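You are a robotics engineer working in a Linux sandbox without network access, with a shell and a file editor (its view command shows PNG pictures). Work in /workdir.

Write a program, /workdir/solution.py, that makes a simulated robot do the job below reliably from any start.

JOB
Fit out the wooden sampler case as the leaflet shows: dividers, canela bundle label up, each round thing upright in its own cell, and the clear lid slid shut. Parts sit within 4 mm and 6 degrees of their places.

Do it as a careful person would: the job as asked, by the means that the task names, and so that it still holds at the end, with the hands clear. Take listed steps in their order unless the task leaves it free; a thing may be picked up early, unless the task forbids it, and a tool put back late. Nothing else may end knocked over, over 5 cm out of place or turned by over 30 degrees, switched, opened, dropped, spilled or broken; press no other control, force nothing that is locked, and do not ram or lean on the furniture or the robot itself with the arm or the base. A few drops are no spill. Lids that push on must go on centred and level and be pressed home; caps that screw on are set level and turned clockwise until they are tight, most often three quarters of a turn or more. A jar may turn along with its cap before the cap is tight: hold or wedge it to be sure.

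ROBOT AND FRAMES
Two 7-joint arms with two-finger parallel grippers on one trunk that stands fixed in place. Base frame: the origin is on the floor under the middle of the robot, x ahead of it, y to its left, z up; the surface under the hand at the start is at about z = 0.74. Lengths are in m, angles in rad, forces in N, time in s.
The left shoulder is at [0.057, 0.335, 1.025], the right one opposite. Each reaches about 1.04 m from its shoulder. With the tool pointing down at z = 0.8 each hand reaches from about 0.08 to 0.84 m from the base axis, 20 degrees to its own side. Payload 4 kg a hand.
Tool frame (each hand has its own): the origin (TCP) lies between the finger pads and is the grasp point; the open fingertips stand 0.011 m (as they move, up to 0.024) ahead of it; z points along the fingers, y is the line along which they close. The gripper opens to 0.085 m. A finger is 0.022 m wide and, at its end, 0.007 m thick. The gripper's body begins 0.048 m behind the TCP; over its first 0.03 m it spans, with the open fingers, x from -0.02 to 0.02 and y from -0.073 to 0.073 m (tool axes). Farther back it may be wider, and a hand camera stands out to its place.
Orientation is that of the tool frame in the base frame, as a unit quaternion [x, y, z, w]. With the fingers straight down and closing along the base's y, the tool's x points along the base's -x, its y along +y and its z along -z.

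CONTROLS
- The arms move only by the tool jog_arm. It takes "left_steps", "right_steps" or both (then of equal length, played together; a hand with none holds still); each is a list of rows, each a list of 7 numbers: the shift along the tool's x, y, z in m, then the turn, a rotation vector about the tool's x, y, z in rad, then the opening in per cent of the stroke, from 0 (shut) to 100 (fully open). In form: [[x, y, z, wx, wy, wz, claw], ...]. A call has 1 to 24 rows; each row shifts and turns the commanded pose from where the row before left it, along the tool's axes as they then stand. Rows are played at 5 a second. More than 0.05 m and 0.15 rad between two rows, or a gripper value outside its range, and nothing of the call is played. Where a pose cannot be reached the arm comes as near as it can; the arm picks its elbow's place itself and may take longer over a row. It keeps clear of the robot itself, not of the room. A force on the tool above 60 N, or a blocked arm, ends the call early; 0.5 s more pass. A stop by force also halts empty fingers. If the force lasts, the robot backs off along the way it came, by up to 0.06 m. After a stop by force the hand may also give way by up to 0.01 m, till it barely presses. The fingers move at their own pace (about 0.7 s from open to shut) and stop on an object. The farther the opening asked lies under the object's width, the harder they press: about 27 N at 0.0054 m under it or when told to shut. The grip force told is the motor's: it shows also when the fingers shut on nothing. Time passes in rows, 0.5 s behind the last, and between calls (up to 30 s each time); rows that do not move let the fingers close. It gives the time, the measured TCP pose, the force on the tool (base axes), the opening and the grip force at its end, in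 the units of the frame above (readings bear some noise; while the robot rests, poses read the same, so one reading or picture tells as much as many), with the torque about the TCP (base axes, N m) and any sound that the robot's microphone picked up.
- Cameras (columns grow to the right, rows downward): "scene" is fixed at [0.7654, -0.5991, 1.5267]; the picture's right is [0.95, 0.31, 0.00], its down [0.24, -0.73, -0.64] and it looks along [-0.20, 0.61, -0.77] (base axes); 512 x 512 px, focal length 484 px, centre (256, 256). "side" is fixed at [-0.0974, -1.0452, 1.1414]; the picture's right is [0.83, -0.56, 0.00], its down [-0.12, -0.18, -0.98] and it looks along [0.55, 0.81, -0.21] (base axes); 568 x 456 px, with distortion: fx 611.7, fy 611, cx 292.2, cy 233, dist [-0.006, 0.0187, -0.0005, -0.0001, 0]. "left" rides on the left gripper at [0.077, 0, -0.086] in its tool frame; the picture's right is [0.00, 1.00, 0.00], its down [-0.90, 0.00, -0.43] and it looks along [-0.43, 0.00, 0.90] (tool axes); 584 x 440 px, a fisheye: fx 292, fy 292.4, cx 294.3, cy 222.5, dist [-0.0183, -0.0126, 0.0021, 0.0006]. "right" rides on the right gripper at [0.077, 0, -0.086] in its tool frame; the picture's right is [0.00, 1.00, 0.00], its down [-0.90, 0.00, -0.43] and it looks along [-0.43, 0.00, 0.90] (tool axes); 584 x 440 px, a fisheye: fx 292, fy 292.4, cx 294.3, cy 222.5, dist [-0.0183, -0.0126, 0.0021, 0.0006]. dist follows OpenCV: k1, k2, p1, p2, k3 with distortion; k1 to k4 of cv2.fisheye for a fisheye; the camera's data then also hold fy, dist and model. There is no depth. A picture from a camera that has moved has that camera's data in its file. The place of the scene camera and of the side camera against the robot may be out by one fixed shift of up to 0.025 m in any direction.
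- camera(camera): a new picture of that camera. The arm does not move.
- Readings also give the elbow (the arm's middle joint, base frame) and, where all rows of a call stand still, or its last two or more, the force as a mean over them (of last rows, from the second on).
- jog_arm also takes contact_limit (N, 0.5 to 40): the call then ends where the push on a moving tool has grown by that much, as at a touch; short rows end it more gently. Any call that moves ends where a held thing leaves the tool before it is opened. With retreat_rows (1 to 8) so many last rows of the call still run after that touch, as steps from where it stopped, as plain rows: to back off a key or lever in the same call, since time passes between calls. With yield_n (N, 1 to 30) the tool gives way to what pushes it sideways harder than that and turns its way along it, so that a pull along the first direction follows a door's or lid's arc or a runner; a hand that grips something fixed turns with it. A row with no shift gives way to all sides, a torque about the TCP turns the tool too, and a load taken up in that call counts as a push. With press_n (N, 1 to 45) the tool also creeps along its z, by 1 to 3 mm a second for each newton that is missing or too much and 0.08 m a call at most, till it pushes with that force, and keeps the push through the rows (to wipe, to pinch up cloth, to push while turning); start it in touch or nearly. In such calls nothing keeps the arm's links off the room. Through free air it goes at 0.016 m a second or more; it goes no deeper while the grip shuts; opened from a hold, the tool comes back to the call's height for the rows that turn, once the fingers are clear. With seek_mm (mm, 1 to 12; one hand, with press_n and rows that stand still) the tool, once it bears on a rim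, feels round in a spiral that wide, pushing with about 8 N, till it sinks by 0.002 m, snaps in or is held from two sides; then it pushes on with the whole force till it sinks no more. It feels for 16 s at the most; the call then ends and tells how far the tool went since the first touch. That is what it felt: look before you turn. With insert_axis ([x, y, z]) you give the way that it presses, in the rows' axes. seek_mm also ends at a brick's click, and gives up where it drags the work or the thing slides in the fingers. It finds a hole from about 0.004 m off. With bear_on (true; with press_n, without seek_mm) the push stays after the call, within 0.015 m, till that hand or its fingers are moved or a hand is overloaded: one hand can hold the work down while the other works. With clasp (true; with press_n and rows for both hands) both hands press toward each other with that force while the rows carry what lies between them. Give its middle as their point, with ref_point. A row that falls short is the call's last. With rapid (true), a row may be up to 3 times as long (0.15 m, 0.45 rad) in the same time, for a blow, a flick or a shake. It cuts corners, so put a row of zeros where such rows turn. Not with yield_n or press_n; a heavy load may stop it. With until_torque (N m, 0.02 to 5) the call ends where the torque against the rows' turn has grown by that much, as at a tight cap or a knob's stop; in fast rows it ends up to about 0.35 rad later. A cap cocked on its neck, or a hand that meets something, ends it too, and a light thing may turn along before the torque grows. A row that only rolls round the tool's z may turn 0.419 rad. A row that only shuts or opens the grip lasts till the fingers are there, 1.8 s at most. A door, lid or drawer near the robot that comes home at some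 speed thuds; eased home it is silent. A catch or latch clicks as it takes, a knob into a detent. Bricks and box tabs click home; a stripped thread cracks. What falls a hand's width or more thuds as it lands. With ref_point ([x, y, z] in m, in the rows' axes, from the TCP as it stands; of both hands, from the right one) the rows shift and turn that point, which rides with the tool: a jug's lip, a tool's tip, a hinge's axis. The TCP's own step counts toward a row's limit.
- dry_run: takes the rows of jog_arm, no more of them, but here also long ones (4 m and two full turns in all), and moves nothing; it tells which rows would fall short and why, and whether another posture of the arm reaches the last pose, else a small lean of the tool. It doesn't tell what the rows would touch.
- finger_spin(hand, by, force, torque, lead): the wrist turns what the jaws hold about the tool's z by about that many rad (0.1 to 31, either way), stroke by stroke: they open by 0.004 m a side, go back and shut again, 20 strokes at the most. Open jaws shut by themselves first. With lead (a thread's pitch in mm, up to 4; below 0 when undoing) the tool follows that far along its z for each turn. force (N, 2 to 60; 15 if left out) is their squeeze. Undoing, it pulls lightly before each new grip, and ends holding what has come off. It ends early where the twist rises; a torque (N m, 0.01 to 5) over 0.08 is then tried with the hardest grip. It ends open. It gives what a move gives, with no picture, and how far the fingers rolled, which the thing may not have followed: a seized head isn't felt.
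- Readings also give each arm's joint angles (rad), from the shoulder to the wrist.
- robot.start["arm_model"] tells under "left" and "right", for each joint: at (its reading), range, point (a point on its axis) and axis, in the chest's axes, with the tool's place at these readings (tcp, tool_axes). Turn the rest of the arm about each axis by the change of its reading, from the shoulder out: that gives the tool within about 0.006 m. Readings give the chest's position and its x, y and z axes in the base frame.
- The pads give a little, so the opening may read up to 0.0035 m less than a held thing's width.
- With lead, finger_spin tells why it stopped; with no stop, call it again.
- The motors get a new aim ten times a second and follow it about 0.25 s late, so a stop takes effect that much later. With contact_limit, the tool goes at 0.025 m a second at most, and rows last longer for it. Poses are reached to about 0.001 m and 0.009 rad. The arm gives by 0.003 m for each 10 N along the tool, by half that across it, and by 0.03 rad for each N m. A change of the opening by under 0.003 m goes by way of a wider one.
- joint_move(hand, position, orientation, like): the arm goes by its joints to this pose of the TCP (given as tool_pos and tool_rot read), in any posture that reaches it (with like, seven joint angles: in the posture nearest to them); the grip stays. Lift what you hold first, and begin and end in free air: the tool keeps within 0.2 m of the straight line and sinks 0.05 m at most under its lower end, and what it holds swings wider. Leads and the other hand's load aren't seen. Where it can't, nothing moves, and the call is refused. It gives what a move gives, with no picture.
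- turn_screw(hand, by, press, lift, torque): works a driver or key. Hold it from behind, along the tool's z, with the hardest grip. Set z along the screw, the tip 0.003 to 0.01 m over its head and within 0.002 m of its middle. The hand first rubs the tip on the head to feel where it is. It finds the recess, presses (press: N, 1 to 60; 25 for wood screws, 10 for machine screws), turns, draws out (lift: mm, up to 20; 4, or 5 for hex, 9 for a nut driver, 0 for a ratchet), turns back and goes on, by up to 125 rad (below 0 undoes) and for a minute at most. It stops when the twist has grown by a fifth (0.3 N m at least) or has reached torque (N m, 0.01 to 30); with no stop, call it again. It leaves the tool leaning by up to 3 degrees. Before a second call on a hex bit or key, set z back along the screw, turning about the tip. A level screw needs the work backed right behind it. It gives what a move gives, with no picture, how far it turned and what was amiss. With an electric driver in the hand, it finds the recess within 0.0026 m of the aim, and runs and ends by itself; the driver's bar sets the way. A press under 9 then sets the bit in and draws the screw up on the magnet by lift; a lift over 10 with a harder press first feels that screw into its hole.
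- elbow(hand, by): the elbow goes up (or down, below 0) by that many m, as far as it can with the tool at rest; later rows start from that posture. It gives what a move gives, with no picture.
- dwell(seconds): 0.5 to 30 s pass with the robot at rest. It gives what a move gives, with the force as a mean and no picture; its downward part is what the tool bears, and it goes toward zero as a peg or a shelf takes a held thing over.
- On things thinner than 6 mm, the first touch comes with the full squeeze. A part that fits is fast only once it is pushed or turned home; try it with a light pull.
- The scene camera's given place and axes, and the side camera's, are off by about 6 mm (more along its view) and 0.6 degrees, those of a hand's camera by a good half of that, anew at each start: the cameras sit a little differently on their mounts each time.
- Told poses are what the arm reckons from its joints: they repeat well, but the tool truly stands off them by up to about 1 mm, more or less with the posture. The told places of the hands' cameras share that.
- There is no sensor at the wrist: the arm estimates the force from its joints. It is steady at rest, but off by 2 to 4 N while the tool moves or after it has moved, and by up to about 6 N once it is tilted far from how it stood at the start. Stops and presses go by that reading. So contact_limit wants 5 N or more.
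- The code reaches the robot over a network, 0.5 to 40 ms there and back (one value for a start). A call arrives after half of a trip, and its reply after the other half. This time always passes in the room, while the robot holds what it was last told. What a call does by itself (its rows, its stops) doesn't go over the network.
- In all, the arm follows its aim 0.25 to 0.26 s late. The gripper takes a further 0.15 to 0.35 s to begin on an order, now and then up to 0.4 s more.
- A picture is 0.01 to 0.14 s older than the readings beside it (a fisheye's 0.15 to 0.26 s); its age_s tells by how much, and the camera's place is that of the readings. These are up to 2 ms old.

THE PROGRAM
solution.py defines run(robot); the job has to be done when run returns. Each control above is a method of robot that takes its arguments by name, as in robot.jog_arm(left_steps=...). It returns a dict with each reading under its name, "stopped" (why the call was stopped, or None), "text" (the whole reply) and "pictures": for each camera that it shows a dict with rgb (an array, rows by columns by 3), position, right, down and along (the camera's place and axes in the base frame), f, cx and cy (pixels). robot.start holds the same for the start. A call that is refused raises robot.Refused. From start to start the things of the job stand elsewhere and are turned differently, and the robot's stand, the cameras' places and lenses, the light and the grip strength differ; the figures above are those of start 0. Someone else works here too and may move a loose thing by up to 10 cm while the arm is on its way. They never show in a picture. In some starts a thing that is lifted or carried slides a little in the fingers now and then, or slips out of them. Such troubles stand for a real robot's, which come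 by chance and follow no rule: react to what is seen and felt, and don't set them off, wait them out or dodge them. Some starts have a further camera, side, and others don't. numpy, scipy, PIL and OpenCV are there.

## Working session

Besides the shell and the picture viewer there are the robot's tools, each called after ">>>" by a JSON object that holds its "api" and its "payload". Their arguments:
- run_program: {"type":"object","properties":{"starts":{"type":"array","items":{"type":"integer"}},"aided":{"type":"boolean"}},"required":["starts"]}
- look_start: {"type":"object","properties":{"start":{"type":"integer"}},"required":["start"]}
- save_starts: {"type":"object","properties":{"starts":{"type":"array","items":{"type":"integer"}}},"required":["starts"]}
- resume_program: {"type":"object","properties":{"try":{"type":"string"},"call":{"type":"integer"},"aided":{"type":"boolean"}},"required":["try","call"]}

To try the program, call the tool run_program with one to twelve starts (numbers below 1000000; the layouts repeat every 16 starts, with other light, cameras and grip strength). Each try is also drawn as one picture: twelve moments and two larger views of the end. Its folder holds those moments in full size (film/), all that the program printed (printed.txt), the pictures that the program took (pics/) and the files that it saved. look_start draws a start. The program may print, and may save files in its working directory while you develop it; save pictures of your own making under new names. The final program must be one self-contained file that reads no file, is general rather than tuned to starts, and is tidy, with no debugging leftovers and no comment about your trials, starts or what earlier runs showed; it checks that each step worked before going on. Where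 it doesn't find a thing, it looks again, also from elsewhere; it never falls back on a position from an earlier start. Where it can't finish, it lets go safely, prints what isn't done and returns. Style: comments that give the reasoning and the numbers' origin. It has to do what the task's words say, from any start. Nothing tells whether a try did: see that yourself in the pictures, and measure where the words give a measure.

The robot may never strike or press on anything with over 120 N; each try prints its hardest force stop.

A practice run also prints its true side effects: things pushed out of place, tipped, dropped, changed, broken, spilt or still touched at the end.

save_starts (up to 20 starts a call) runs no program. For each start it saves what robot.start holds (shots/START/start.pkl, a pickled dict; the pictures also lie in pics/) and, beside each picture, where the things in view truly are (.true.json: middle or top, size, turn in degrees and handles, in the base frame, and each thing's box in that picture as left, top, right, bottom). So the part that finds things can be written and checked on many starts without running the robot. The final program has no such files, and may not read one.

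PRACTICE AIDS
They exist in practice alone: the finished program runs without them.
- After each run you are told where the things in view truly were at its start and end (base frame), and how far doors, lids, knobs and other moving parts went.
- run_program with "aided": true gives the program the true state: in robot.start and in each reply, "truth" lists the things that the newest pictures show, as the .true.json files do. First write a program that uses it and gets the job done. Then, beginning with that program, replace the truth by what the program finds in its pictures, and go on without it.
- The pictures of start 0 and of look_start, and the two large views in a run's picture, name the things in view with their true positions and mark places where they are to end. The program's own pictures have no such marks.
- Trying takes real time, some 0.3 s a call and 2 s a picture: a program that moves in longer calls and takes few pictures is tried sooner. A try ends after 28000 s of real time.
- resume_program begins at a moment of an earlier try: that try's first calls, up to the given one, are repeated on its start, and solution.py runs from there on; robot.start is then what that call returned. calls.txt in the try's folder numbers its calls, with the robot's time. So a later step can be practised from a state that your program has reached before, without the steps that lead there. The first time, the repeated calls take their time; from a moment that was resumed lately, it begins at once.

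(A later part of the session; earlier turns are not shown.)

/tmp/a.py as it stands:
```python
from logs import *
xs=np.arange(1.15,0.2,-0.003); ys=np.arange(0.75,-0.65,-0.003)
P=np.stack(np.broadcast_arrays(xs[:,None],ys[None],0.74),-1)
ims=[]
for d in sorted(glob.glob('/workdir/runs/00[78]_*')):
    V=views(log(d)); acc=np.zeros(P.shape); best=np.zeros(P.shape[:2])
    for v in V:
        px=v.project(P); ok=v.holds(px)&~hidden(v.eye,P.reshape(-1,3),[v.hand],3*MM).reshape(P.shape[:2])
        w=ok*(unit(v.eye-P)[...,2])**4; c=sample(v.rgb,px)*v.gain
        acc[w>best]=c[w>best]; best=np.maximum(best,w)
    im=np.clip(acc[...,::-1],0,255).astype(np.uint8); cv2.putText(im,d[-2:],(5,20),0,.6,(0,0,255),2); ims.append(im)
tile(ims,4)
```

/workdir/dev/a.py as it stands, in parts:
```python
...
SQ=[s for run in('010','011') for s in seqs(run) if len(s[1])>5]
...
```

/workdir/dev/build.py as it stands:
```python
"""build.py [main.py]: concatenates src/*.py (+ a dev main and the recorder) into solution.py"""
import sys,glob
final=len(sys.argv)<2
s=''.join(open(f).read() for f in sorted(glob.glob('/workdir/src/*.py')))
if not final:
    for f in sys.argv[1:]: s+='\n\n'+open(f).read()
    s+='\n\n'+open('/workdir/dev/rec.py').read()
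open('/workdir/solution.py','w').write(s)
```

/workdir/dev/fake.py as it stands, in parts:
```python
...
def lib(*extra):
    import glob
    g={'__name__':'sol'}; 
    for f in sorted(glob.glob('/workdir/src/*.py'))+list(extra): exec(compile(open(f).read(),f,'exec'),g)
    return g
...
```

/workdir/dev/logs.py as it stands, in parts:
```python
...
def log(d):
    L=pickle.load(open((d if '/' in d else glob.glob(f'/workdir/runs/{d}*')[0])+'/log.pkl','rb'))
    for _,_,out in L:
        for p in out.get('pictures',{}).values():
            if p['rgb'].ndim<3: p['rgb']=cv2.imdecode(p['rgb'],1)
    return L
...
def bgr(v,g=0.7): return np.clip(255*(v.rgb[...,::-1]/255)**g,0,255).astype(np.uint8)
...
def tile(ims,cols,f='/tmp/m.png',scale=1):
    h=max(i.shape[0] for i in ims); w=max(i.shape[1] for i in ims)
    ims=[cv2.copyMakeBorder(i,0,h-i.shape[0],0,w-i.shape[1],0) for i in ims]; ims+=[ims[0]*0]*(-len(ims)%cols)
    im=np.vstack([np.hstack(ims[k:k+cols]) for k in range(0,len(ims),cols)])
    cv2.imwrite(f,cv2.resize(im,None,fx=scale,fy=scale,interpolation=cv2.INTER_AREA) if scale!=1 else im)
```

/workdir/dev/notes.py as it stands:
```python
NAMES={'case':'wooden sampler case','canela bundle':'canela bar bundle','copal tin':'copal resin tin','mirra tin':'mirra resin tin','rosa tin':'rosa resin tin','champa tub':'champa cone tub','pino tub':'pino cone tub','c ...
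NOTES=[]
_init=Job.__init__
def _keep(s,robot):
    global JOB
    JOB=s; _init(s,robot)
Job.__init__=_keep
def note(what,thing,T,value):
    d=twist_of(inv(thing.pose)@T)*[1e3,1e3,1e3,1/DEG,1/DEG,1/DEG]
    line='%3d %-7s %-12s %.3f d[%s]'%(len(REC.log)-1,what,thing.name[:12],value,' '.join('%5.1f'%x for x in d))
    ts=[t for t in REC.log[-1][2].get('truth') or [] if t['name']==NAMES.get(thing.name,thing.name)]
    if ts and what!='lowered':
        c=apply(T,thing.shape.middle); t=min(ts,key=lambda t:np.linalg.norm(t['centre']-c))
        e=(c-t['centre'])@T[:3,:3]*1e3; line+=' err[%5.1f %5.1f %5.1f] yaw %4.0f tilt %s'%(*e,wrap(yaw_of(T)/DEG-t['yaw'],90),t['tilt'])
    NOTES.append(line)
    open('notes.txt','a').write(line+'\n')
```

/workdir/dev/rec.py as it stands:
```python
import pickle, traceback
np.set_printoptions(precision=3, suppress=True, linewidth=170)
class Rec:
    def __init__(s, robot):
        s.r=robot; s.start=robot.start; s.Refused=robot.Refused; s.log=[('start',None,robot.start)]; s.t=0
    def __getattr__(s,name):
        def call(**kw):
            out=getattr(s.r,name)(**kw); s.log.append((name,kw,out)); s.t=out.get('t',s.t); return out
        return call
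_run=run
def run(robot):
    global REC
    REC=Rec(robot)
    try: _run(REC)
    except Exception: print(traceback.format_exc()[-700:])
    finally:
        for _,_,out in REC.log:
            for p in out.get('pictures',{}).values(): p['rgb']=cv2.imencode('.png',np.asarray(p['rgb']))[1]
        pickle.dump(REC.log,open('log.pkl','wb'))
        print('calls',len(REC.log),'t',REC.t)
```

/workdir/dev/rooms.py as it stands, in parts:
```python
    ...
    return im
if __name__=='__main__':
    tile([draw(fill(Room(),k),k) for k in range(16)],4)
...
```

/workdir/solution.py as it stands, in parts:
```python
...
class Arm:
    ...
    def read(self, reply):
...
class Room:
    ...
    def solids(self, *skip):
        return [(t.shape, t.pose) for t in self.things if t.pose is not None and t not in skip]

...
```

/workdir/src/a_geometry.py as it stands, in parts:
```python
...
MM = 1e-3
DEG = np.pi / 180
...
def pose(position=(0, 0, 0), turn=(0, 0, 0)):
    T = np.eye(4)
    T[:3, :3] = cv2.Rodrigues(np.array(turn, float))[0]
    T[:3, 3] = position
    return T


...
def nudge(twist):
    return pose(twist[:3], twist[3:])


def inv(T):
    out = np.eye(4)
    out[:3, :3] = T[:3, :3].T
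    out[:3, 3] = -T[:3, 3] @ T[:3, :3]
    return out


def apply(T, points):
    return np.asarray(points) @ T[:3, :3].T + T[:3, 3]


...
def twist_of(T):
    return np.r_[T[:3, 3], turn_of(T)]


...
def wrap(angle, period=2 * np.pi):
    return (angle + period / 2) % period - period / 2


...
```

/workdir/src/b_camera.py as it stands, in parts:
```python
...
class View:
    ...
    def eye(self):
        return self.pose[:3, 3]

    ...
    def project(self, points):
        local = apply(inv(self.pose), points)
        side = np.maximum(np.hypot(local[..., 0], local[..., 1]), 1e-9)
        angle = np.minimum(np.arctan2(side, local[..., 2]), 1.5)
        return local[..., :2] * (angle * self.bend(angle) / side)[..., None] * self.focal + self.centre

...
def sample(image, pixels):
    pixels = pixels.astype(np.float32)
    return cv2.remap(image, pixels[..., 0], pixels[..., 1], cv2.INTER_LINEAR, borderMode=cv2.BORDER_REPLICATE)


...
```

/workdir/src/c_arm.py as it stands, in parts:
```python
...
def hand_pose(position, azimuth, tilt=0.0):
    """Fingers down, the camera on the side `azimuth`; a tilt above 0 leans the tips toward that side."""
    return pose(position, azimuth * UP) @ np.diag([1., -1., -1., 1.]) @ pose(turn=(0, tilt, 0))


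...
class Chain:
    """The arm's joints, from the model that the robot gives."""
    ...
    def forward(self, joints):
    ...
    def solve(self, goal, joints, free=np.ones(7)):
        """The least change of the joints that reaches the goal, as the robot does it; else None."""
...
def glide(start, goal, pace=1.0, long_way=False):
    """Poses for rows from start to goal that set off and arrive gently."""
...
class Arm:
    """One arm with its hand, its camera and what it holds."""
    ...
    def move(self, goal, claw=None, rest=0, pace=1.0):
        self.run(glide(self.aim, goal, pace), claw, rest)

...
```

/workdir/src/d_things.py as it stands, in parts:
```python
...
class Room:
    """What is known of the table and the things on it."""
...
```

```bash
cd /workdir; cat >> dev/a.py <<'E'
print('-----')
for f,S in SQ:
    S=[s for s in S if not 132<s[0]<151 or len(S)<60 and s[0]<124]
    A=np.array([P[-1] for _,P,_ in S]); R=np.array([r for *_,r in S])
    if len(S)<25: continue
    ea=Rot.from_matrix(A[:,:3,:3]).as_euler('xyz',degrees=True); er=Rot.from_matrix(R[:,:3,:3]).as_euler('xyz',degrees=True); ea[:,0]%=360; er[:,0]%=360
    a=np.c_[A[:,:3,3]*1e3,ea]; e=np.c_[R[:,:3,3]*1e3,er]-a; e[:,3:]=wrap(e[:,3:],360); e-=e.mean(0)
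    out=[]
    for j in range(6):
        D=np.linspace(.6,1.6,20000) if j<3 else np.linspace(.3,.7,20000)
        c=np.abs((np.exp(2j*np.pi*a[None,:,j]/D[:,None])*e[:,j]).mean(1))/e[:,j].std(); out.append('%.3f:%.2f'%(D[c.argmax()],c.max()))
    print(len(S),S[0][0],out,e.std(0))
f,S=[x for x in SQ if x[1][0][0]<80 and x[1][-1][0]>140][0]
for i,P,r in S:
  if 87<i<133:
    g=lambda T:np.r_[T[:3,3]*1e3,wrap(Rot.from_matrix(T[:3,:3]).as_euler('xyz',degrees=True)-(180,0,0),360)]
    print(i,np.round(g(P[-1]),2),np.round(g(r),2))
E
python3 dev/a.py | sed -n '/-----/,$p'
```

```text
-----
53 13 ['0.607:0.35', '1.298:0.31', '1.015:0.38', '0.300:0.23', '0.700:0.18', '0.505:0.39'] [0.367 0.293 0.444 0.141 0.162 0.152]
123 19 ['1.474:0.23', '1.418:0.30', '1.501:0.39', '0.406:0.16', '0.570:0.26', '0.384:0.27'] [0.366 0.406 0.851 0.193 0.148 0.153]
52 13 ['0.990:0.24', '1.250:0.19', '1.412:0.08', '0.347:0.00', '0.300:0.00', '0.665:0.34'] [0.259 0.234 0.239 0.024 0.067 0.095]
88 [581.08  -1.39 842.64   0.     0.   -90.16] [581.7   -1.5  843.4    0.08  -0.08 -90.16]
89 [580.46  -1.28 841.88  -0.08   0.08 -90.16] [580.8   -1.1  842.5    0.24  -0.08 -90.16]
90 [580.74  -1.57 842.02  -0.32   0.16 -90.16] [581.1   -1.4  842.7   -0.32   0.16 -90.16]
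92 [580.88  -1.37 841.96   0.     0.   -90.09] [580.9   -1.3  842.5    0.08  -0.08 -90.16]
93 [581.22  -1.26 842.1   -0.08   0.08 -90.01] [580.9   -1.3  842.4    0.08  -0.08 -90.16]
94 [581.56  -1.15 842.34  -0.16   0.16 -89.94] [581.8   -1.2  842.9   -0.24   0.08 -90.16]
95 [581.    -1.14 842.08   0.08   0.08 -89.87] [581.1   -1.1  842.     0.08  -0.08 -89.68]
96 [581.13  -1.23 842.72  -0.     0.16 -90.28] [581.1   -1.   843.2    0.24  -0.08 -90.16]
97 [581.24  -1.19 815.64  -0.     0.   -90.09] [580.8   -1.1  815.7    0.08  -0.08 -90.16]
98 [581.68  -1.28 815.58  -0.08   0.08 -90.02] [581.8   -1.8  815.3    0.08  -0.08 -90.16]
99 [581.12  -0.67 815.92  -0.16   0.16 -89.94] [581.2   -1.   815.6   -0.32  -0.   -90.08]
101 [581.32  -0.9  815.96   0.16   0.16 -89.97] [581.7   -0.6  816.1    0.08   0.24 -90.  ]
102 [581.03  -1.53 815.5    0.08  -0.08 -90.07] [581.    -1.4  815.9    0.08   0.24 -90.  ]
103 [581.43  -1.36 815.24   0.    -0.32 -90.18] [581.    -1.3  814.8   -0.08  -0.24 -90.  ]
104 [581.84  -1.29 816.08   0.08  -0.08 -90.29] [582.1   -1.2  815.8   -0.08  -0.24 -90.  ]
105 [581.14  -1.33 815.92   0.16   0.16 -90.39] [581.3   -1.1  815.9    0.16   0.16 -90.49]
106 [581.25  -1.46 815.66  -0.    -0.   -90.01] [581.3   -1.1  815.8    0.08   0.24 -90.  ]
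107 [581.36  -1.59 807.5   -0.08  -0.24 -90.12] [581.8   -1.1  807.2    0.    -0.16 -90.08]
108 [580.96  -1.72 807.94  -0.08  -0.08 -90.14] [581.7   -1.2  807.2    0.    -0.16 -90.08]
109 [580.67  -1.75 808.38  -0.08   0.08 -90.17] [580.2   -1.5  808.2   -0.08  -0.24 -90.08]
110 [581.88  -1.48 807.82  -0.     0.32 -90.19] [581.5   -1.2  807.1    0.08   0.24 -90.16]
111 [581.79  -1.51 805.86  -0.08   0.08 -90.14] [581.6   -1.2  804.9    0.08   0.24 -90.  ]
113 [581.79  -1.51 805.86  -0.08   0.08 -90.14] [581.7   -1.2  805.2    0.08   0.24 -90.  ]
114 [581.79  -1.51 829.26  -0.08   0.08 -90.14] [581.7   -1.3  828.7    0.08   0.24 -90.  ]
115 [581.79  -1.51 829.26  -0.08   0.08 -90.14] [581.7   -1.3  828.7    0.08   0.24 -90.  ]
117 [518.57 287.89 821.39  -0.    -0.   -83.52] [518.6  288.7  821.    -0.09  -0.24 -83.68]
119 [517.95 288.08 800.39  -0.    -0.   -84.01] [518.1  288.   800.     0.09   0.24 -84.16]
120 [517.81 288.16 800.79  -0.09  -0.24 -83.85] [518.1  288.1  800.    -0.17  -0.15 -84.08]
121 [517.81 288.16 784.79  -0.09  -0.24 -83.85] [517.8  288.3  784.2   -0.17  -0.15 -84.08]
122 [517.81 288.16 784.79  -0.09  -0.24 -83.85] [517.8  288.3  784.3   -0.17  -0.15 -84.08]
123 [517.81 288.16 804.79  -0.09  -0.24 -83.85] [518.8  288.2  804.4   -0.17  -0.15 -84.08]
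124 [523.01  -0.99 836.26   0.    -0.   -90.13] [522.9   -0.8  835.9    0.16  -0.16 -90.  ]
125 [523.12  -1.19 836.62  -0.16   0.16 -90.27] [523.2   -0.9  836.2   -0.32  -0.   -90.08]
127 [523.16  -1.88 836.68   0.16   0.16 -90.25] [524.1   -1.3  836.3    0.41   0.24 -90.  ]
128 [522.31  -2.17 836.65  -0.24  -0.08 -90.32] [522.4   -2.1  836.2   -0.32  -0.   -90.65]
129 [523.16  -1.66 836.71   0.08  -0.08 -89.74] [524.1   -1.1  836.4    0.16  -0.32 -89.68]
130 [522.3   -2.14 836.57  -0.08   0.24 -90.13] [522.7   -1.7  836.4   -0.     0.32 -90.16]
131 [522.85  -2.03 836.44  -0.08  -0.08 -90.04] [522.7   -1.6  836.4   -0.32  -0.   -90.16]
132 [523.39  -2.02 836.3    0.24  -0.08 -89.94] [523.5   -2.1  836.5    0.16  -0.32 -89.68]
```

```bash
cd /workdir; cat > dev/m_steps.py <<'E'
def run(robot):
    room=Room(); R=Arm(robot,'right',room); arm=Arm(robot,'left',room); room.arms=[R,arm]
    arm.move(hand_pose((0.5,0.2,0.9),30*DEG),rest=2)
    for axis,step,n in ((0,0.2e-3,25),(1,0.2e-3,25),(2,.2e-3,15),(5,1.5e-3,20),(3,1.5e-3,20),(4,1.5e-3,20)):
        for s in [1]*n+[-1]*n:
            arm.run([arm.aim@nudge(np.eye(6)[axis]*step*s)],rest=2)
E
python3 dev/build.py dev/notes.py dev/m_steps.py
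```

```text
(no output)
```

>>> {"api": "run_program", "payload": {"starts": [55], "aided": true}}

```text
start 55: the program ran to its end; ended at 2 s after 1 calls; force stops 0; side effects: none; picture: runs/012_start55/film.png
truly, at the start (base frame, m): wooden sampler case middle [0.545, 0.013, 0.768], turned -90.0 degrees; plain long divider middle [0.552, 0.307, 0.76], turned -84.0 degrees; slotted long divider middle [0.516, 0.303, 0.76], turned -84.0 degrees; short divider middle [0.48, 0.299, 0.76], turned -84.0 degrees; short divider middle [0.445, 0.295, 0.76], turned -84.0 degrees; copal resin tin middle [0.362, -0.132, 0.756], turned -39.0 degrees; mirra resin tin middle [0.602, 0.194, 0.756], turned 81.0 degrees; rosa resin tin middle [0.4, 0.059, 0.756], turned 62.0 degrees; champa cone tub middle [0.527, 0.162, 0.758], turned 95.0 degrees; clay cone burner middle [0.395, 0.128, 0.755], turned -72.0 degrees; pino cone tub middle [0.327, 0.186, 0.758], turned 129.0 degrees; canela bar bundle middle [0.512, -0.146, 0.757], turned -86.0 degrees; clear sliding lid middle [0.517, -0.338, 0.749], turned 178.0 degrees; divider holder middle [0.498, 0.301, 0.748], turned -84.0 degrees; leaflet middle [0.784, 0.013, 0.873], turned -90.0 degrees
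truly, at the end (base frame, m): wooden sampler case middle [0.545, 0.013, 0.768], turned -90.0 degrees; plain long divider middle [0.552, 0.307, 0.76], turned -84.0 degrees; slotted long divider middle [0.516, 0.303, 0.76], turned -84.0 degrees; short divider middle [0.48, 0.299, 0.76], turned -84.0 degrees; short divider middle [0.445, 0.295, 0.76], turned -84.0 degrees; copal resin tin middle [0.362, -0.132, 0.756], turned -39.0 degrees; mirra resin tin middle [0.602, 0.194, 0.756], turned 81.0 degrees; rosa resin tin middle [0.4, 0.059, 0.756], turned 62.0 degrees; champa cone tub middle [0.527, 0.162, 0.758], turned 95.0 degrees; clay cone burner middle [0.395, 0.128, 0.755], turned -72.0 degrees; pino cone tub middle [0.327, 0.186, 0.758], turned 129.0 degrees; canela bar bundle middle [0.512, -0.146, 0.757], turned -86.0 degrees; clear sliding lid middle [0.517, -0.338, 0.749], turned 178.0 degrees; divider holder middle [0.498, 0.301, 0.748], turned -84.0 degrees; leaflet middle [0.784, 0.013, 0.873], turned -90.0 degrees
Traceback (most recent call last):
  File "solution.py", line 1249, in run
    try: _run(REC)
         ~~~~^^^^^
  File "solution.py", line 1230, in run
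    arm.move(hand_pose((0.5,0.2,0.9),30*DEG),rest=2)
    ~~~~~~~~^^^^^^^^^^^^^^^^^^^^^^^^^^^^^^^^^^^^^^^^
  File "solution.py", line 577, in move
    self.run(glide(self.aim, goal, pace), claw, rest)
    ~~~~~~~~^^^^^^^^^^^^^^^^^^^^^^^^^^^^^^^^^^^^^^^^^
  File "solution.py", line 574, in run
    raise Setback(f'the {self.side} arm stopped: {stop}')
<run_path>.Setback: the left arm stopped: stopped in row 7 (left hand): the arm was blocked (upper arm on something outside); the commanded pose is now the measured one

calls 2 t 2.0
```

```bash
cd /workdir; cat > dev/a.py <<'E'
from logs import *
L=log('012'); h='left'
rd=lambda r:pose(r[h+'_tool_pos'],Rot.from_quat(r[h+'_tool_rot']).as_rotvec())
T0=hand_pose((0.5,0.2,0.9),30*DEG); cmd=np.zeros(6); last=None
for n,kw,r in L[1:]:
    if last is not None: cmd+=np.array(kw['left_steps'])[:,:6].sum(0)*1e3
    e=twist_of(inv(T0)@rd(r))*1e3
    if last is None or np.abs((e-last)/[.3,.3,.3,2.5,2.5,2.5]).max()>1:
        print(np.round(cmd[np.abs(cmd).argmax()],1),np.abs(cmd).argmax(),'|',' '.join('%5.1f'%x for x in e),'|',np.round(rd(r)[:3,3]*1e3,1),r['left_tool_rot']); last=e
E
python3 dev/a.py
```

```text
0.0 0 |   8.0 -71.8 -93.4  -2.9   1.7 -2044.1 | [471.  266.2 993.4] [0.283, 0.959, 0.001, 0.001]
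```

```bash
cd /workdir; cat > dev/a.py <<'E'
from logs import *
L=log('012')
for n,kw,r in L: print(r['left_elbow'],r['left_joint angles'],r['left_tool_pos'],r['left_ft_force'])
ch=Chain(L[0][2],'left'); print(ch.forward(np.array(L[1][2]['left_joint angles']))[1]); print(ch.low,ch.high)
q=np.array(L[0][2]['left_joint angles']); T=ch.forward(q)[0]
for P in glide(T,hand_pose((0.5,0.2,0.9),30*DEG))[:8]: q=ch.solve(P,q); print(q,ch.forward(q)[1][3])
for d in ['010']+['00%d_start%d'%(7+(k>39),k) for k in range(32,48)]:
    L=log(d); E=np.array([r['left_elbow'] for n,kw,r in L if 'left_elbow' in r]); print(d,E[0,1],E[:,1].max(),end='; ')
E
python3 dev/a.py
```

```text
[0.178, 0.372, 1.4272] [-0.293, 0.309, -0.534, 1.635, 0.164, 1.241, 2.868] [0.4629, 0.285, 1.0166] [0.0, 0.0, 0.0]
[0.232, 0.4529, 1.389] [-0.578, 0.539, -1.129, 1.646, 0.508, 1.283, 3.07] [0.471, 0.2662, 0.9934] [-0.6, 0.3, 0.5]
[[0.06  0.33  0.896]
 [0.057 0.335 1.025]
 [0.144 0.399 1.205]
 [0.232 0.453 1.389]
 [0.389 0.328 1.333]
 [0.47  0.267 1.303]
 [0.47  0.267 1.135]]
[-3.054 -2.199 -3.054  0.035 -3.054 -2.042 -3.054] [3.054 2.199 3.054 2.531 3.054 2.042 3.054]
[-0.295  0.314 -0.543  1.637  0.169  1.236  2.903] [0.18  0.373 1.426]
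[-0.299  0.324 -0.56   1.64   0.18   1.228  2.974] [0.183 0.375 1.425]
[-0.305  0.341 -0.587  1.645  0.198  1.215  3.078] [0.189 0.377 1.423]
[-0.311  0.357 -0.614  1.65   0.217  1.203  3.182] [0.195 0.38  1.42 ]
[-0.316  0.375 -0.642  1.654  0.238  1.191  3.284] [0.201 0.383 1.418]
[-0.322  0.394 -0.67   1.657  0.26   1.181  3.386] [0.208 0.386 1.415]
[-0.327  0.413 -0.698  1.66   0.283  1.171  3.486] [0.214 0.39  1.412]
[-0.331  0.434 -0.726  1.663  0.308  1.162  3.586] [0.221 0.393 1.408]
010 0.372 0.3781; 007_start32 0.4609 0.4609; 007_start33 0.3359 0.3561; 007_start34 0.1899 0.3191; 007_start35 0.2549 0.3433; 007_start36 0.2908 0.3641; 007_start37 0.219 0.3221; 007_start38 0.1739 0.327; 007_start39 0.3658 0.3659; 008_start40 0.479 0.479; 008_start41 0.485 0.485; 008_start42 0.274 0.3391; 008_start43 0.4421 0.4421; 008_start44 0.199 0.3219; 008_start45 0.1959 0.328; 008_start46 0.1918 0.3189; 008_start47 0.2568 0.3423; 
```

```bash
cd /workdir; sed -i 's/arm.move(hand_pose((0.5,0.2,0.9),30\*DEG),rest=2)/arm.travel(hand_pose((0.5,0.2,0.9),30*DEG),rest=2)/' dev/m_steps.py; python3 dev/build.py dev/notes.py dev/m_steps.py
```

```text
(no output)
```

>>> {"api": "run_program", "payload": {"starts": [55], "aided": true}}

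```text
start 55: the program ran to its end; ended at 292 s after 252 calls; force stops 0; side effects: none; picture: runs/013_start55/film.png
truly, at the start (base frame, m): wooden sampler case middle [0.545, 0.013, 0.768], turned -90.0 degrees; plain long divider middle [0.552, 0.307, 0.76], turned -84.0 degrees; slotted long divider middle [0.516, 0.303, 0.76], turned -84.0 degrees; short divider middle [0.48, 0.299, 0.76], turned -84.0 degrees; short divider middle [0.445, 0.295, 0.76], turned -84.0 degrees; copal resin tin middle [0.362, -0.132, 0.756], turned -39.0 degrees; mirra resin tin middle [0.602, 0.194, 0.756], turned 81.0 degrees; rosa resin tin middle [0.4, 0.059, 0.756], turned 62.0 degrees; champa cone tub middle [0.527, 0.162, 0.758], turned 95.0 degrees; clay cone burner middle [0.395, 0.128, 0.755], turned -72.0 degrees; pino cone tub middle [0.327, 0.186, 0.758], turned 129.0 degrees; canela bar bundle middle [0.512, -0.146, 0.757], turned -86.0 degrees; clear sliding lid middle [0.517, -0.338, 0.749], turned 178.0 degrees; divider holder middle [0.498, 0.301, 0.748], turned -84.0 degrees; leaflet middle [0.784, 0.013, 0.873], turned -90.0 degrees
truly, at the end (base frame, m): wooden sampler case middle [0.545, 0.013, 0.768], turned -90.0 degrees; plain long divider middle [0.552, 0.307, 0.76], turned -84.0 degrees; slotted long divider middle [0.516, 0.303, 0.76], turned -84.0 degrees; short divider middle [0.48, 0.299, 0.76], turned -84.0 degrees; short divider middle [0.445, 0.295, 0.76], turned -84.0 degrees; copal resin tin middle [0.362, -0.132, 0.756], turned -39.0 degrees; mirra resin tin middle [0.602, 0.194, 0.756], turned 81.0 degrees; rosa resin tin middle [0.4, 0.059, 0.756], turned 62.0 degrees; champa cone tub middle [0.527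, 0.162, 0.758], turned 95.0 degrees; clay cone burner middle [0.395, 0.128, 0.755], turned -72.0 degrees; pino cone tub middle [0.327, 0.186, 0.758], turned 129.0 degrees; canela bar bundle middle [0.512, -0.146, 0.757], turned -86.0 degrees; clear sliding lid middle [0.517, -0.338, 0.749], turned 178.0 degrees; divider holder middle [0.498, 0.301, 0.748], turned -84.0 degrees; leaflet middle [0.784, 0.013, 0.873], turned -90.0 degrees
calls 253 t 292.3
```

```bash
cd /workdir; cat > dev/a.py <<'E'
from logs import *
L=log('013'); h='left'
rd=lambda r:pose(r[h+'_tool_pos'],Rot.from_quat(r[h+'_tool_rot']).as_rotvec())
T0=hand_pose((0.5,0.2,0.9),30*DEG); cmd=np.zeros(6); last=None
for n,kw,r in L[-251:]:
    if last is not None: cmd+=np.array(kw['left_steps'])[:,:6].sum(0)*1e3
    e=twist_of(inv(T0)@rd(r))*1e3
    if last is None or np.abs((e-last)/[.3,.3,.3,2.5,2.5,2.5]).max()>1:
        print('%5.1f'%cmd[np.abs(cmd).argmax()],np.abs(cmd).argmax(),'|',' '.join('%5.1f'%x for x in e),'|',np.round(rd(r)[:3,3]*1e3,1),np.round(np.array(r['left_joint angles'])/DEG*10).astype(int)); last=e
E
python3 dev/a.py
```

```text
  0.0 0 |  -0.6   0.3   1.3  -2.8  -4.9   1.6 | [499.6 199.4 898.7] [ 257  292  139  972  -86  547 -384]
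  0.4 0 |   0.3  -0.1   1.3  -2.8  -4.9   1.6 | [500.2 200.2 898.7] [ 255  293  139  971  -86  548 -383]
  1.2 0 |   0.9   0.9   1.2  -2.8  -4.9   1.6 | [501.2 199.7 898.8] [ 255  294  139  969  -86  548 -383]
  1.4 0 |   1.7  -0.1   1.2  -2.8  -4.9   1.6 | [501.4 200.9 898.8] [ 254  294  139  969  -86  549 -382]
  2.6 0 |   2.5  -0.3   1.1  -2.8  -4.9   1.6 | [502.  201.5 898.9] [ 253  294  139  969  -86  549 -380]
  3.0 0 |   2.8   0.1   0.9  -2.8  -4.9   1.6 | [502.5 201.3 899.1] [ 253  295  139  967  -86  550 -381]
  3.8 0 |   3.6   0.4   1.0  -2.8  -4.9   1.6 | [503.3 201.5 899. ] [ 253  295  139  966  -86  551 -380]
  4.2 0 |   4.5  -0.0   0.8  -0.9  -4.4   1.6 | [503.9 202.3 899.2] [ 251  296  139  965  -86  551 -379]
  3.8 0 |   3.4   0.5   0.7  -0.9  -4.4   1.6 | [503.2 201.3 899.3] [ 253  295  139  966  -86  551 -380]
  2.8 0 |   2.9   0.2   0.9  -0.9  -4.4   1.6 | [502.6 201.3 899.1] [ 253  294  139  967  -86  550 -381]
  2.2 0 |   1.7   0.4   0.9  -0.9  -4.4   1.6 | [501.7 200.5 899.1] [ 254  294  139  968  -86  549 -382]
  1.4 0 |   1.4  -0.4   1.1  -0.9  -4.4   1.6 | [501.  201.  898.9] [ 254  293  139  970  -85  548 -382]
  0.8 0 |   0.5   0.3   1.0  -0.9  -4.4   1.6 | [500.6 200.  899. ] [ 255  293  139  970  -85  548 -383]
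  0.4 1 |  -0.3   0.9   0.9  -0.9  -4.4   1.6 | [500.2 199.1 899.1] [ 257  293  139  971  -85  548 -384]
  1.2 1 |   0.2   1.5   1.0  -2.8  -4.9   1.6 | [500.9 198.8 899. ] [ 257  294  139  969  -85  549 -385]
  2.2 1 |   0.2   2.1   0.9  -2.8  -4.9   1.6 | [501.2 198.3 899.1] [ 257  294  139  968  -85  549 -385]
  3.0 1 |  -0.3   3.4   0.9  -2.8  -4.9   1.6 | [501.5 196.9 899.1] [ 258  295  139  966  -85  550 -387]
  4.0 1 |   0.3   4.3   1.0  -2.8  -4.9   1.6 | [502.4 196.4 899. ] [ 258  296  138  964  -86  551 -387]
  5.0 1 |  -0.0   4.5   1.0  -0.9  -4.4   1.6 | [502.2 196.1 899. ] [ 259  296  138  965  -86  551 -388]
  4.8 1 |  -0.7   4.9   0.8  -0.9  -4.4   1.6 | [501.9 195.4 899.2] [ 260  296  138  965  -86  551 -388]
  4.4 1 |   0.2   4.3   1.0  -0.9  -4.4   1.6 | [502.3 196.4 899. ] [ 258  296  138  964  -86  551 -387]
  3.6 1 |  -0.3   3.7   0.6  -0.9  -4.4   1.6 | [501.6 196.7 899.4] [ 258  295  138  966  -85  550 -387]
  2.6 1 |  -0.0   2.3   0.6  -0.9  -4.4   1.6 | [501.1 198.  899.4] [ 257  294  139  968  -85  549 -385]
  1.2 1 |  -0.5   1.2   0.6  -0.9  -4.4   1.6 | [500.2 198.7 899.4] [ 257  293  139  970  -85  549 -385]
  0.8 1 |  -0.1   1.0   0.7  -0.9  -4.4   1.6 | [500.4 199.1 899.3] [ 256  293  139  970  -85  549 -384]
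  0.6 1 |   0.3   0.9   0.8  -2.8  -4.9   1.6 | [500.7 199.4 899.2] [ 256  293  139  970  -85  549 -384]
 -0.0 0 |  -0.4   0.0   0.6  -0.9  -4.4   1.6 | [499.7 199.8 899.4] [ 256  292  139  972  -85  548 -384]
  0.8 2 |  -0.2  -0.1   2.0  -2.8  -4.9   1.6 | [499.8 200.  898. ] [ 256  293  138  973  -85  546 -383]
  1.8 2 |  -0.3  -0.1   2.8  -2.8  -4.9   1.6 | [499.7 199.9 897.2] [ 255  294  138  973  -86  545 -383]
  2.8 2 |  -0.3  -0.1   3.9  -0.9  -4.4   1.6 | [499.7 199.9 896.1] [ 255  294  138  974  -86  543 -383]
  2.2 2 |  -0.2  -0.1   2.8  -0.9  -4.4   1.6 | [499.8 200.  897.2] [ 255  293  138  973  -86  545 -383]
  1.2 2 |  -0.3   0.1   1.8  -0.9  -4.4   1.6 | [499.8 199.8 898.2] [ 256  293  138  972  -85  546 -384]
  0.2 2 |  -0.3   0.1   0.6  -0.9  -4.4   1.6 | [499.8 199.8 899.4] [ 256  292  139  972  -85  548 -384]
  7.5 5 |  -0.2  -0.0   0.7  -0.9  -4.4   9.9 | [499.8 199.9 899.3] [ 255  292  137  972  -84  548 -380]
 16.5 5 |  -0.3   0.1   0.7  -2.8  -4.9  18.1 | [499.8 199.8 899.3] [ 254  292  136  972  -83  548 -375]
 25.5 5 |  -0.4   0.0   0.7  -0.9  -4.4  28.3 | [499.7 199.8 899.3] [ 253  292  135  971  -83  548 -371]
 21.0 5 |  -0.4   0.0   0.7  -0.9  -4.4  18.1 | [499.7 199.8 899.3] [ 254  292  136  972  -83  548 -375]
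 12.0 5 |  -0.4   0.0   0.7  -0.9  -4.4   9.9 | [499.7 199.8 899.3] [ 255  292  137  972  -84  548 -380]
  4.5 5 |  -0.4   0.0   0.7  -0.9  -4.4   1.6 | [499.7 199.8 899.3] [ 256  292  138  972  -85  548 -384]
  4.5 3 |  -0.5   0.1   0.6   3.3   3.0   1.6 | [499.6 199.7 899.4] [ 261  291  141  973  -80  546 -389]
  7.5 3 |  -0.4   0.1   0.7  10.7  -1.3   1.6 | [499.7 199.7 899.3] [ 261  295  141  967  -79  553 -391]
 18.0 3 |  -0.3   0.2   0.7  18.6  -7.5   1.6 | [499.8 199.7 899.3] [ 262  298  142  962  -78  560 -392]
 19.5 3 |   0.1   0.0   0.7  21.4  -2.6  -0.3 | [500.1 200.  899.3] [ 265  297  143  963  -75  559 -396]
 27.0 3 |   0.0   0.1   0.9  30.1  -4.3  -0.3 | [500.1 199.9 899.1] [ 265  301  144  957  -74  566 -397]
 30.0 3 |  -0.0   0.2   0.7  32.5   2.5  -0.3 | [500.1 199.8 899.3] [ 270  300  146  958  -70  564 -403]
 24.0 3 |   0.2   0.1   0.8  30.1  -4.3  -0.3 | [500.2 200.  899.2] [ 265  301  144  957  -74  566 -397]
 22.5 3 |   0.0   0.0   0.7  21.4  -2.6  -0.3 | [500.  200.  899.3] [ 265  297  143  963  -75  559 -396]
 12.0 3 |  -0.0  -0.1   0.7  13.5   3.6  -0.3 | [499.9 200.1 899.3] [ 264  294  143  968  -76  552 -395]
  9.0 3 |  -0.0   0.1   0.7   9.3  -3.7  -0.3 | [500.  199.9 899.3] [ 259  295  140  967  -81  554 -390]
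  3.0 3 |  -0.1  -0.0   0.6   1.9   0.5  -0.3 | [499.9 200.  899.4] [ 259  292  140  972  -82  547 -388]
  9.0 4 |   0.1   0.2   0.6  -0.1   8.2  -0.3 | [500.2 199.9 899.4] [ 262  290  141  976  -79  541 -391]
 16.5 4 |   0.0   0.1   0.5   6.0  16.1  -0.3 | [500.1 199.9 899.5] [ 267  289  144  977  -75  539 -397]
 21.0 4 |   0.0   0.0   0.5  -3.8  21.8  -0.3 | [500.  200.  899.5] [ 266  286  143  983  -76  532 -396]
 25.5 4 |  -0.2   0.1   0.5   1.0  27.2  -0.3 | [499.9 199.8 899.5] [ 272  285  145  984  -71  530 -401]
 22.5 4 |   0.0   0.0   0.6  -3.2  19.8  -0.3 | [500.  200.  899.4] [ 266  286  143  983  -76  532 -396]
 15.0 4 |   0.0   0.1   0.6   6.0  16.1  -0.3 | [500.1 199.9 899.4] [ 267  289  143  977  -75  539 -397]
 12.0 4 |   0.2   0.1   0.6  -0.1   8.2  -0.3 | [500.2 200.  899.4] [ 262  289  141  976  -79  541 -391]
  1.5 4 |  -0.3   0.1   1.4   1.9   0.5  -0.3 | [499.8 199.8 898.6] [ 259  292  140  973  -82  546 -389]
```

```bash
cd /workdir; cat > dev/replay.py <<'E'
"""Feeds a logged try's replies to the code that ran it (or to the present source)."""
from logs import *
class End(BaseException): pass
class Replay:
    class Refused(Exception): pass
    def __init__(s,L,until=10**9): s.L=L; s.start=L[0][2]; s.log=L[:1]; s.until=until
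    def __getattr__(s,name):
        def call(**kw):
            i=len(s.log)
            if i>=len(s.L) or i>s.until: raise End('end of log')
            if s.L[i][0]!=name: raise End(f'diverged at {i}: {name} vs {s.L[i][0]}')
            s.log.append(s.L[i]); return s.L[i][2]
        return call
def replay(run,until=10**9,hook=None,current=False):
    import os
    d=glob.glob(f'/workdir/runs/{run}*')[0]; os.chdir('/tmp')
    if current: g=lib('/workdir/dev/notes.py'); g['_run']=g['run']
    else: g={'__name__':'sol'}; exec(compile(open(d+'/solution.py').read(),d+'/solution.py','exec'),g)
    g['REC']=r=Replay(log(d),until)
    if hook: hook(g)
    try: g['_run'](r)
    except End as e: print(e)
    return g
E
cat > dev/a.py <<'E'
from replay import *
ims=[]
def hook(g):
    w=g['Job'].watch
    def watch(s,thing,view):
        out=w(s,thing,view); n=len(g['REC'].log)-1
        if n in(275,328,187,116) and thing is s.room.case:
            im=cv2.resize(bgr(view),None,fx=1.5,fy=1.5); o=g['Outline'](view,thing.shape,thing.pose,[view.hand,*s.room.solids(thing,s.room.walls,s.room.lid)])
            for p in o.pixels[o.outer]: cv2.circle(im,tuple(np.int32(((p+.5)*1.5-.5)*16)),14,(255,0,255),-1,cv2.LINE_AA,4)
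            ims.append(im)
        return out
    g['Job'].watch=watch
replay('010',330,hook); tile(ims,2)
E
python3 dev/a.py | tail -1
```

```text
end of log
```

View /tmp/m.png

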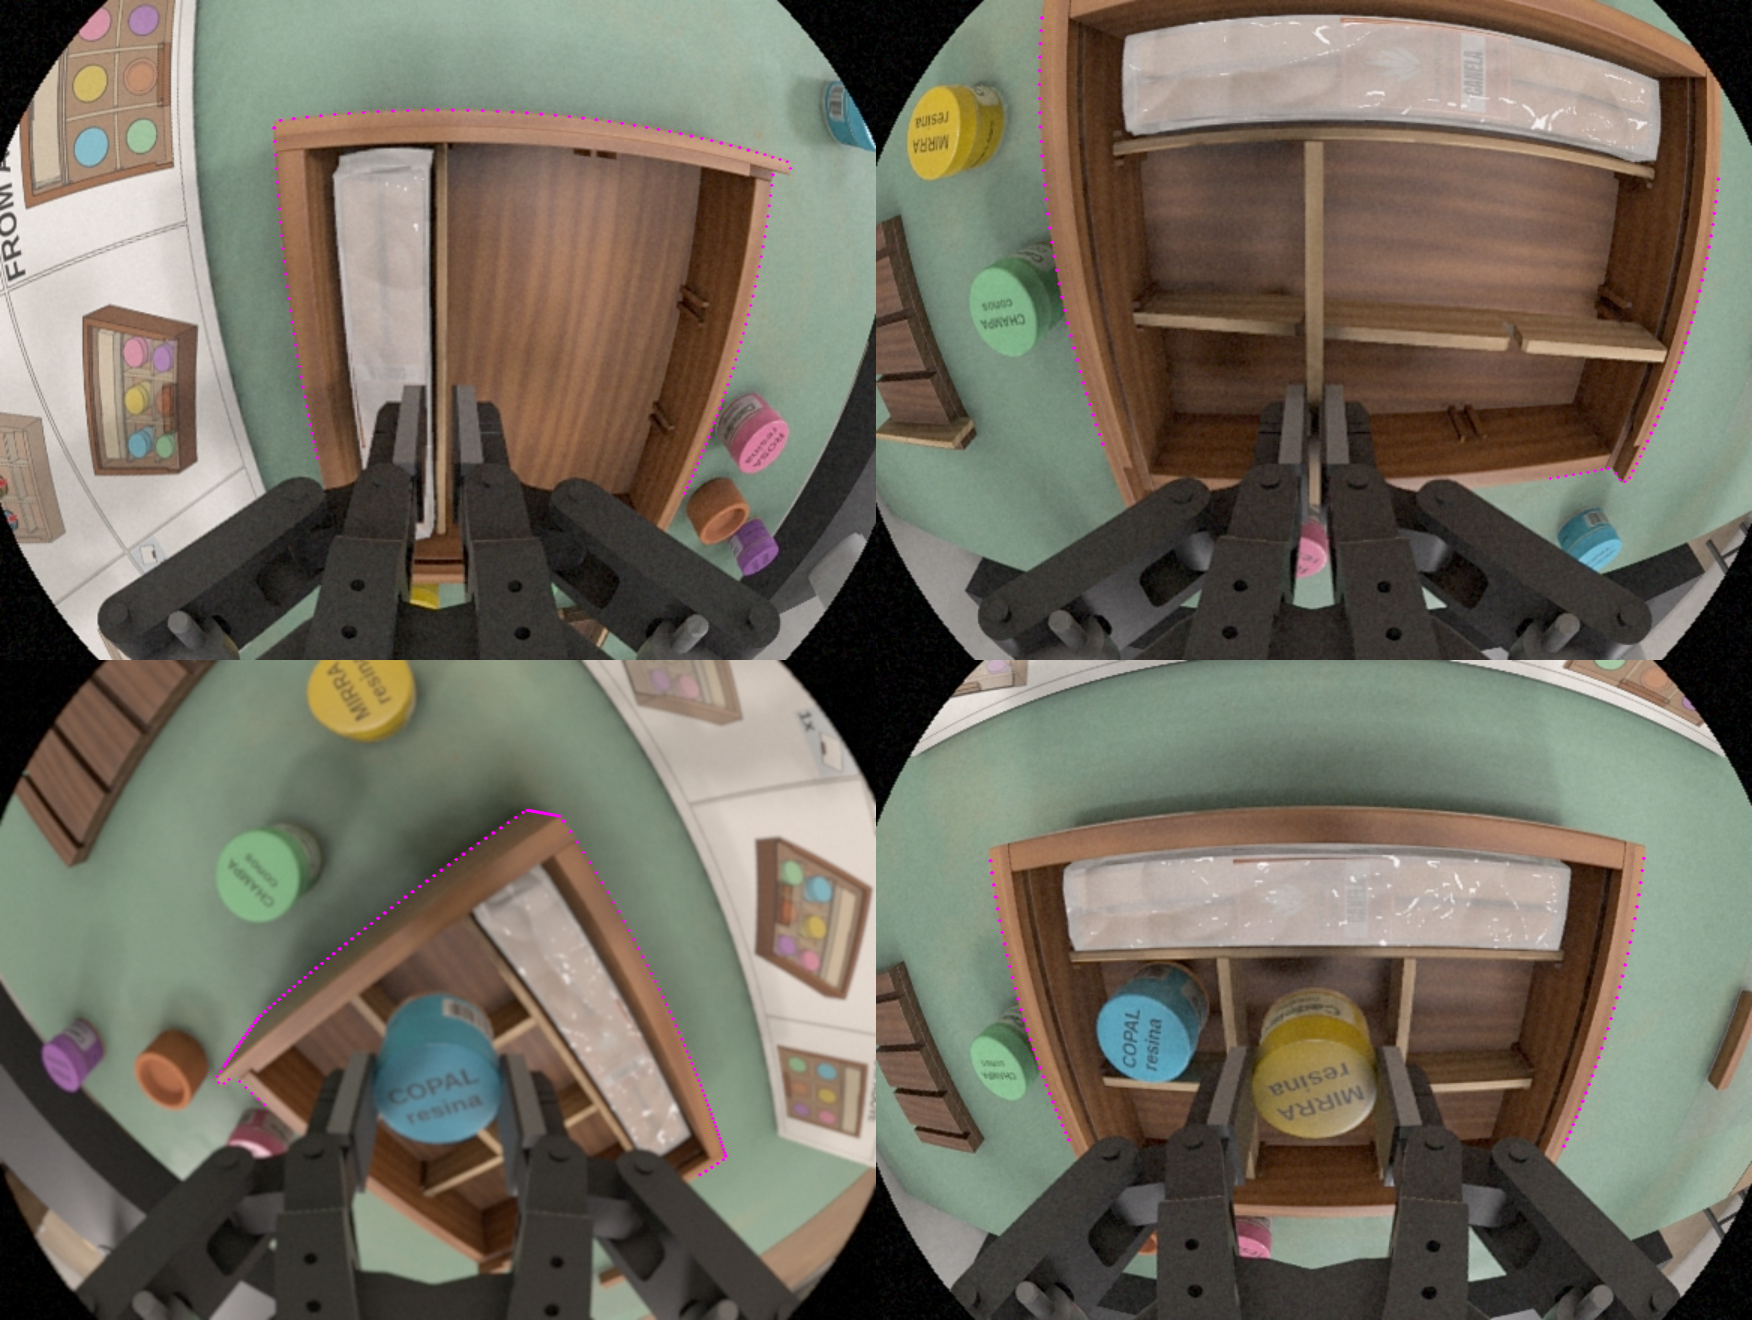

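```bash
cd /workdir; cat > dev/a.py <<'E'
from replay import *
ims=[]
def hook(g):
    w=g['Job'].watch
    def watch(s,thing,view):
        out=w(s,thing,view); n=len(g['REC'].log)-1
        if thing is s.room.case:
            e=apply(inv(thing.pose),view.eye)*1e3
            if abs(e[0])>85 and abs(e[1])<80:
                xs=np.arange(88,106,.1)*np.sign(e[0]); res=[]
                for z,ys in((56,np.arange(0,25,1.)),(46,np.arange(-74,-66,1.))):
                    P=np.stack(np.broadcast_arrays(xs[:,None],ys[None],z*1.),-1)*MM
                    pr=sample(view.rgb,view.project(apply(thing.pose,P))).mean(1); gr=np.linalg.norm(pr[4:]-pr[:-4],axis=1)
                    pk=[(round(abs(xs[i+2]),1),int(gr[i])) for i in range(1,len(gr)-1) if gr[i]>=gr[i-1] and gr[i]>gr[i+1] and gr[i]>7]
                    res.append([tuple(map(float,p)) for p in pk])
                print(n,np.round(e),*res)
                if n in(116,155):
                    X,Y=np.meshgrid(np.arange(80,106,.05)*np.sign(e[0]),np.arange(-30,45,.05),indexing='ij')
                    ims.append(np.uint8(255*(sample(view.rgb,view.project(apply(thing.pose,np.stack([X,Y,X*0+30],-1)*MM)))[...,::-1]/255)**.6))
        return out
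    g['Job'].watch=watch
replay('010',520,hook); tile(ims,1)
E
python3 dev/a.py | grep '\['
```

```text
case [np.float64(0.77), np.float64(0.76)]
case [np.float64(0.86), np.float64(1.0)]
91 [ 93.  35. 191.] [(93.0, 53.0), (102.1, 18.0)] [(92.9, 57.0), (94.4, 8.0), (97.9, 31.0), (102.1, 21.0), (102.8, 19.0)]
100 [ 93.  35. 164.] [(93.1, 56.0), (97.1, 8.0), (101.8, 25.0)] [(93.2, 95.0), (94.1, 7.0), (98.4, 21.0), (102.5, 17.0), (103.2, 14.0)]
116 [ 94.  37. 177.] [(93.2, 48.0), (97.3, 21.0), (97.9, 15.0), (102.0, 21.0)] [(93.3, 70.0), (97.2, 7.0), (98.2, 36.0), (102.7, 17.0), (103.4, 17.0)]
126 [ 93. -22. 184.] [(92.8, 61.0), (102.0, 18.0)] [(93.2, 42.0), (97.7, 51.0), (102.7, 16.0)]
137 [ 93. -23. 157.] [(92.9, 85.0), (97.2, 10.0), (101.9, 22.0)] [(92.9, 41.0), (94.9, 9.0), (97.7, 45.0), (102.3, 19.0), (102.9, 23.0)]
155 [ 94. -23. 179.] [(93.0, 78.0), (97.1, 7.0), (101.8, 24.0)] [(93.0, 35.0), (97.7, 49.0), (102.3, 18.0), (102.9, 20.0)]
275 [-127.   57.  191.] [(93.0, 18.0), (102.0, 13.0)] [(90.1, 24.0), (93.4, 8.0), (93.7, 7.0), (100.0, 22.0), (100.2, 23.0), (104.4, 15.0)]
288 [-126.   58.  164.] [(93.1, 25.0), (102.1, 16.0)] [(89.8, 41.0), (99.9, 28.0), (104.3, 15.0)]
300 [-126.   58.  176.] [(93.0, 33.0), (102.1, 16.0)] [(90.2, 33.0), (100.3, 27.0), (104.3, 16.0)]Traceback (most recent call last):
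  File "/workdir/dev/a.py", line 22, in <module>
    replay('010',520,hook); tile(ims,1)
    ~~~~~~^^^^^^^^^^^^^^^^
  File "/workdir/dev/replay.py", line 21, in replay
    try: g['_run'](r)
         ~~~~~~~~~^^^
  File "/workdir/runs/010_start55/solution.py", line 1207, in run
    job.slide_lid()
    ~~~~~~~~~~~~~^^
  File "/workdir/runs/010_start55/solution.py", line 1186, in slide_lid
    way = self.fetch(lid)
  File "/workdir/runs/010_start55/solution.py", line 1100, in fetch
    arm.travel(lifted(way.pick(part), hold.depth + 25 * MM), claw=hold.width + SPARE, rest=2)
    ~~~~~~~~~~^^^^^^^^^^^^^^^^^^^^^^^^^^^^^^^^^^^^^^^^^^^^^^^^^^^^^^^^^^^^^^^^^^^^^^^^^^^^^^^
  File "/workdir/runs/010_start55/solution.py", line 670, in travel
    raise Setback(f'no free way for the {self.side} arm')
sol.Setback: no free way for the left arm
```

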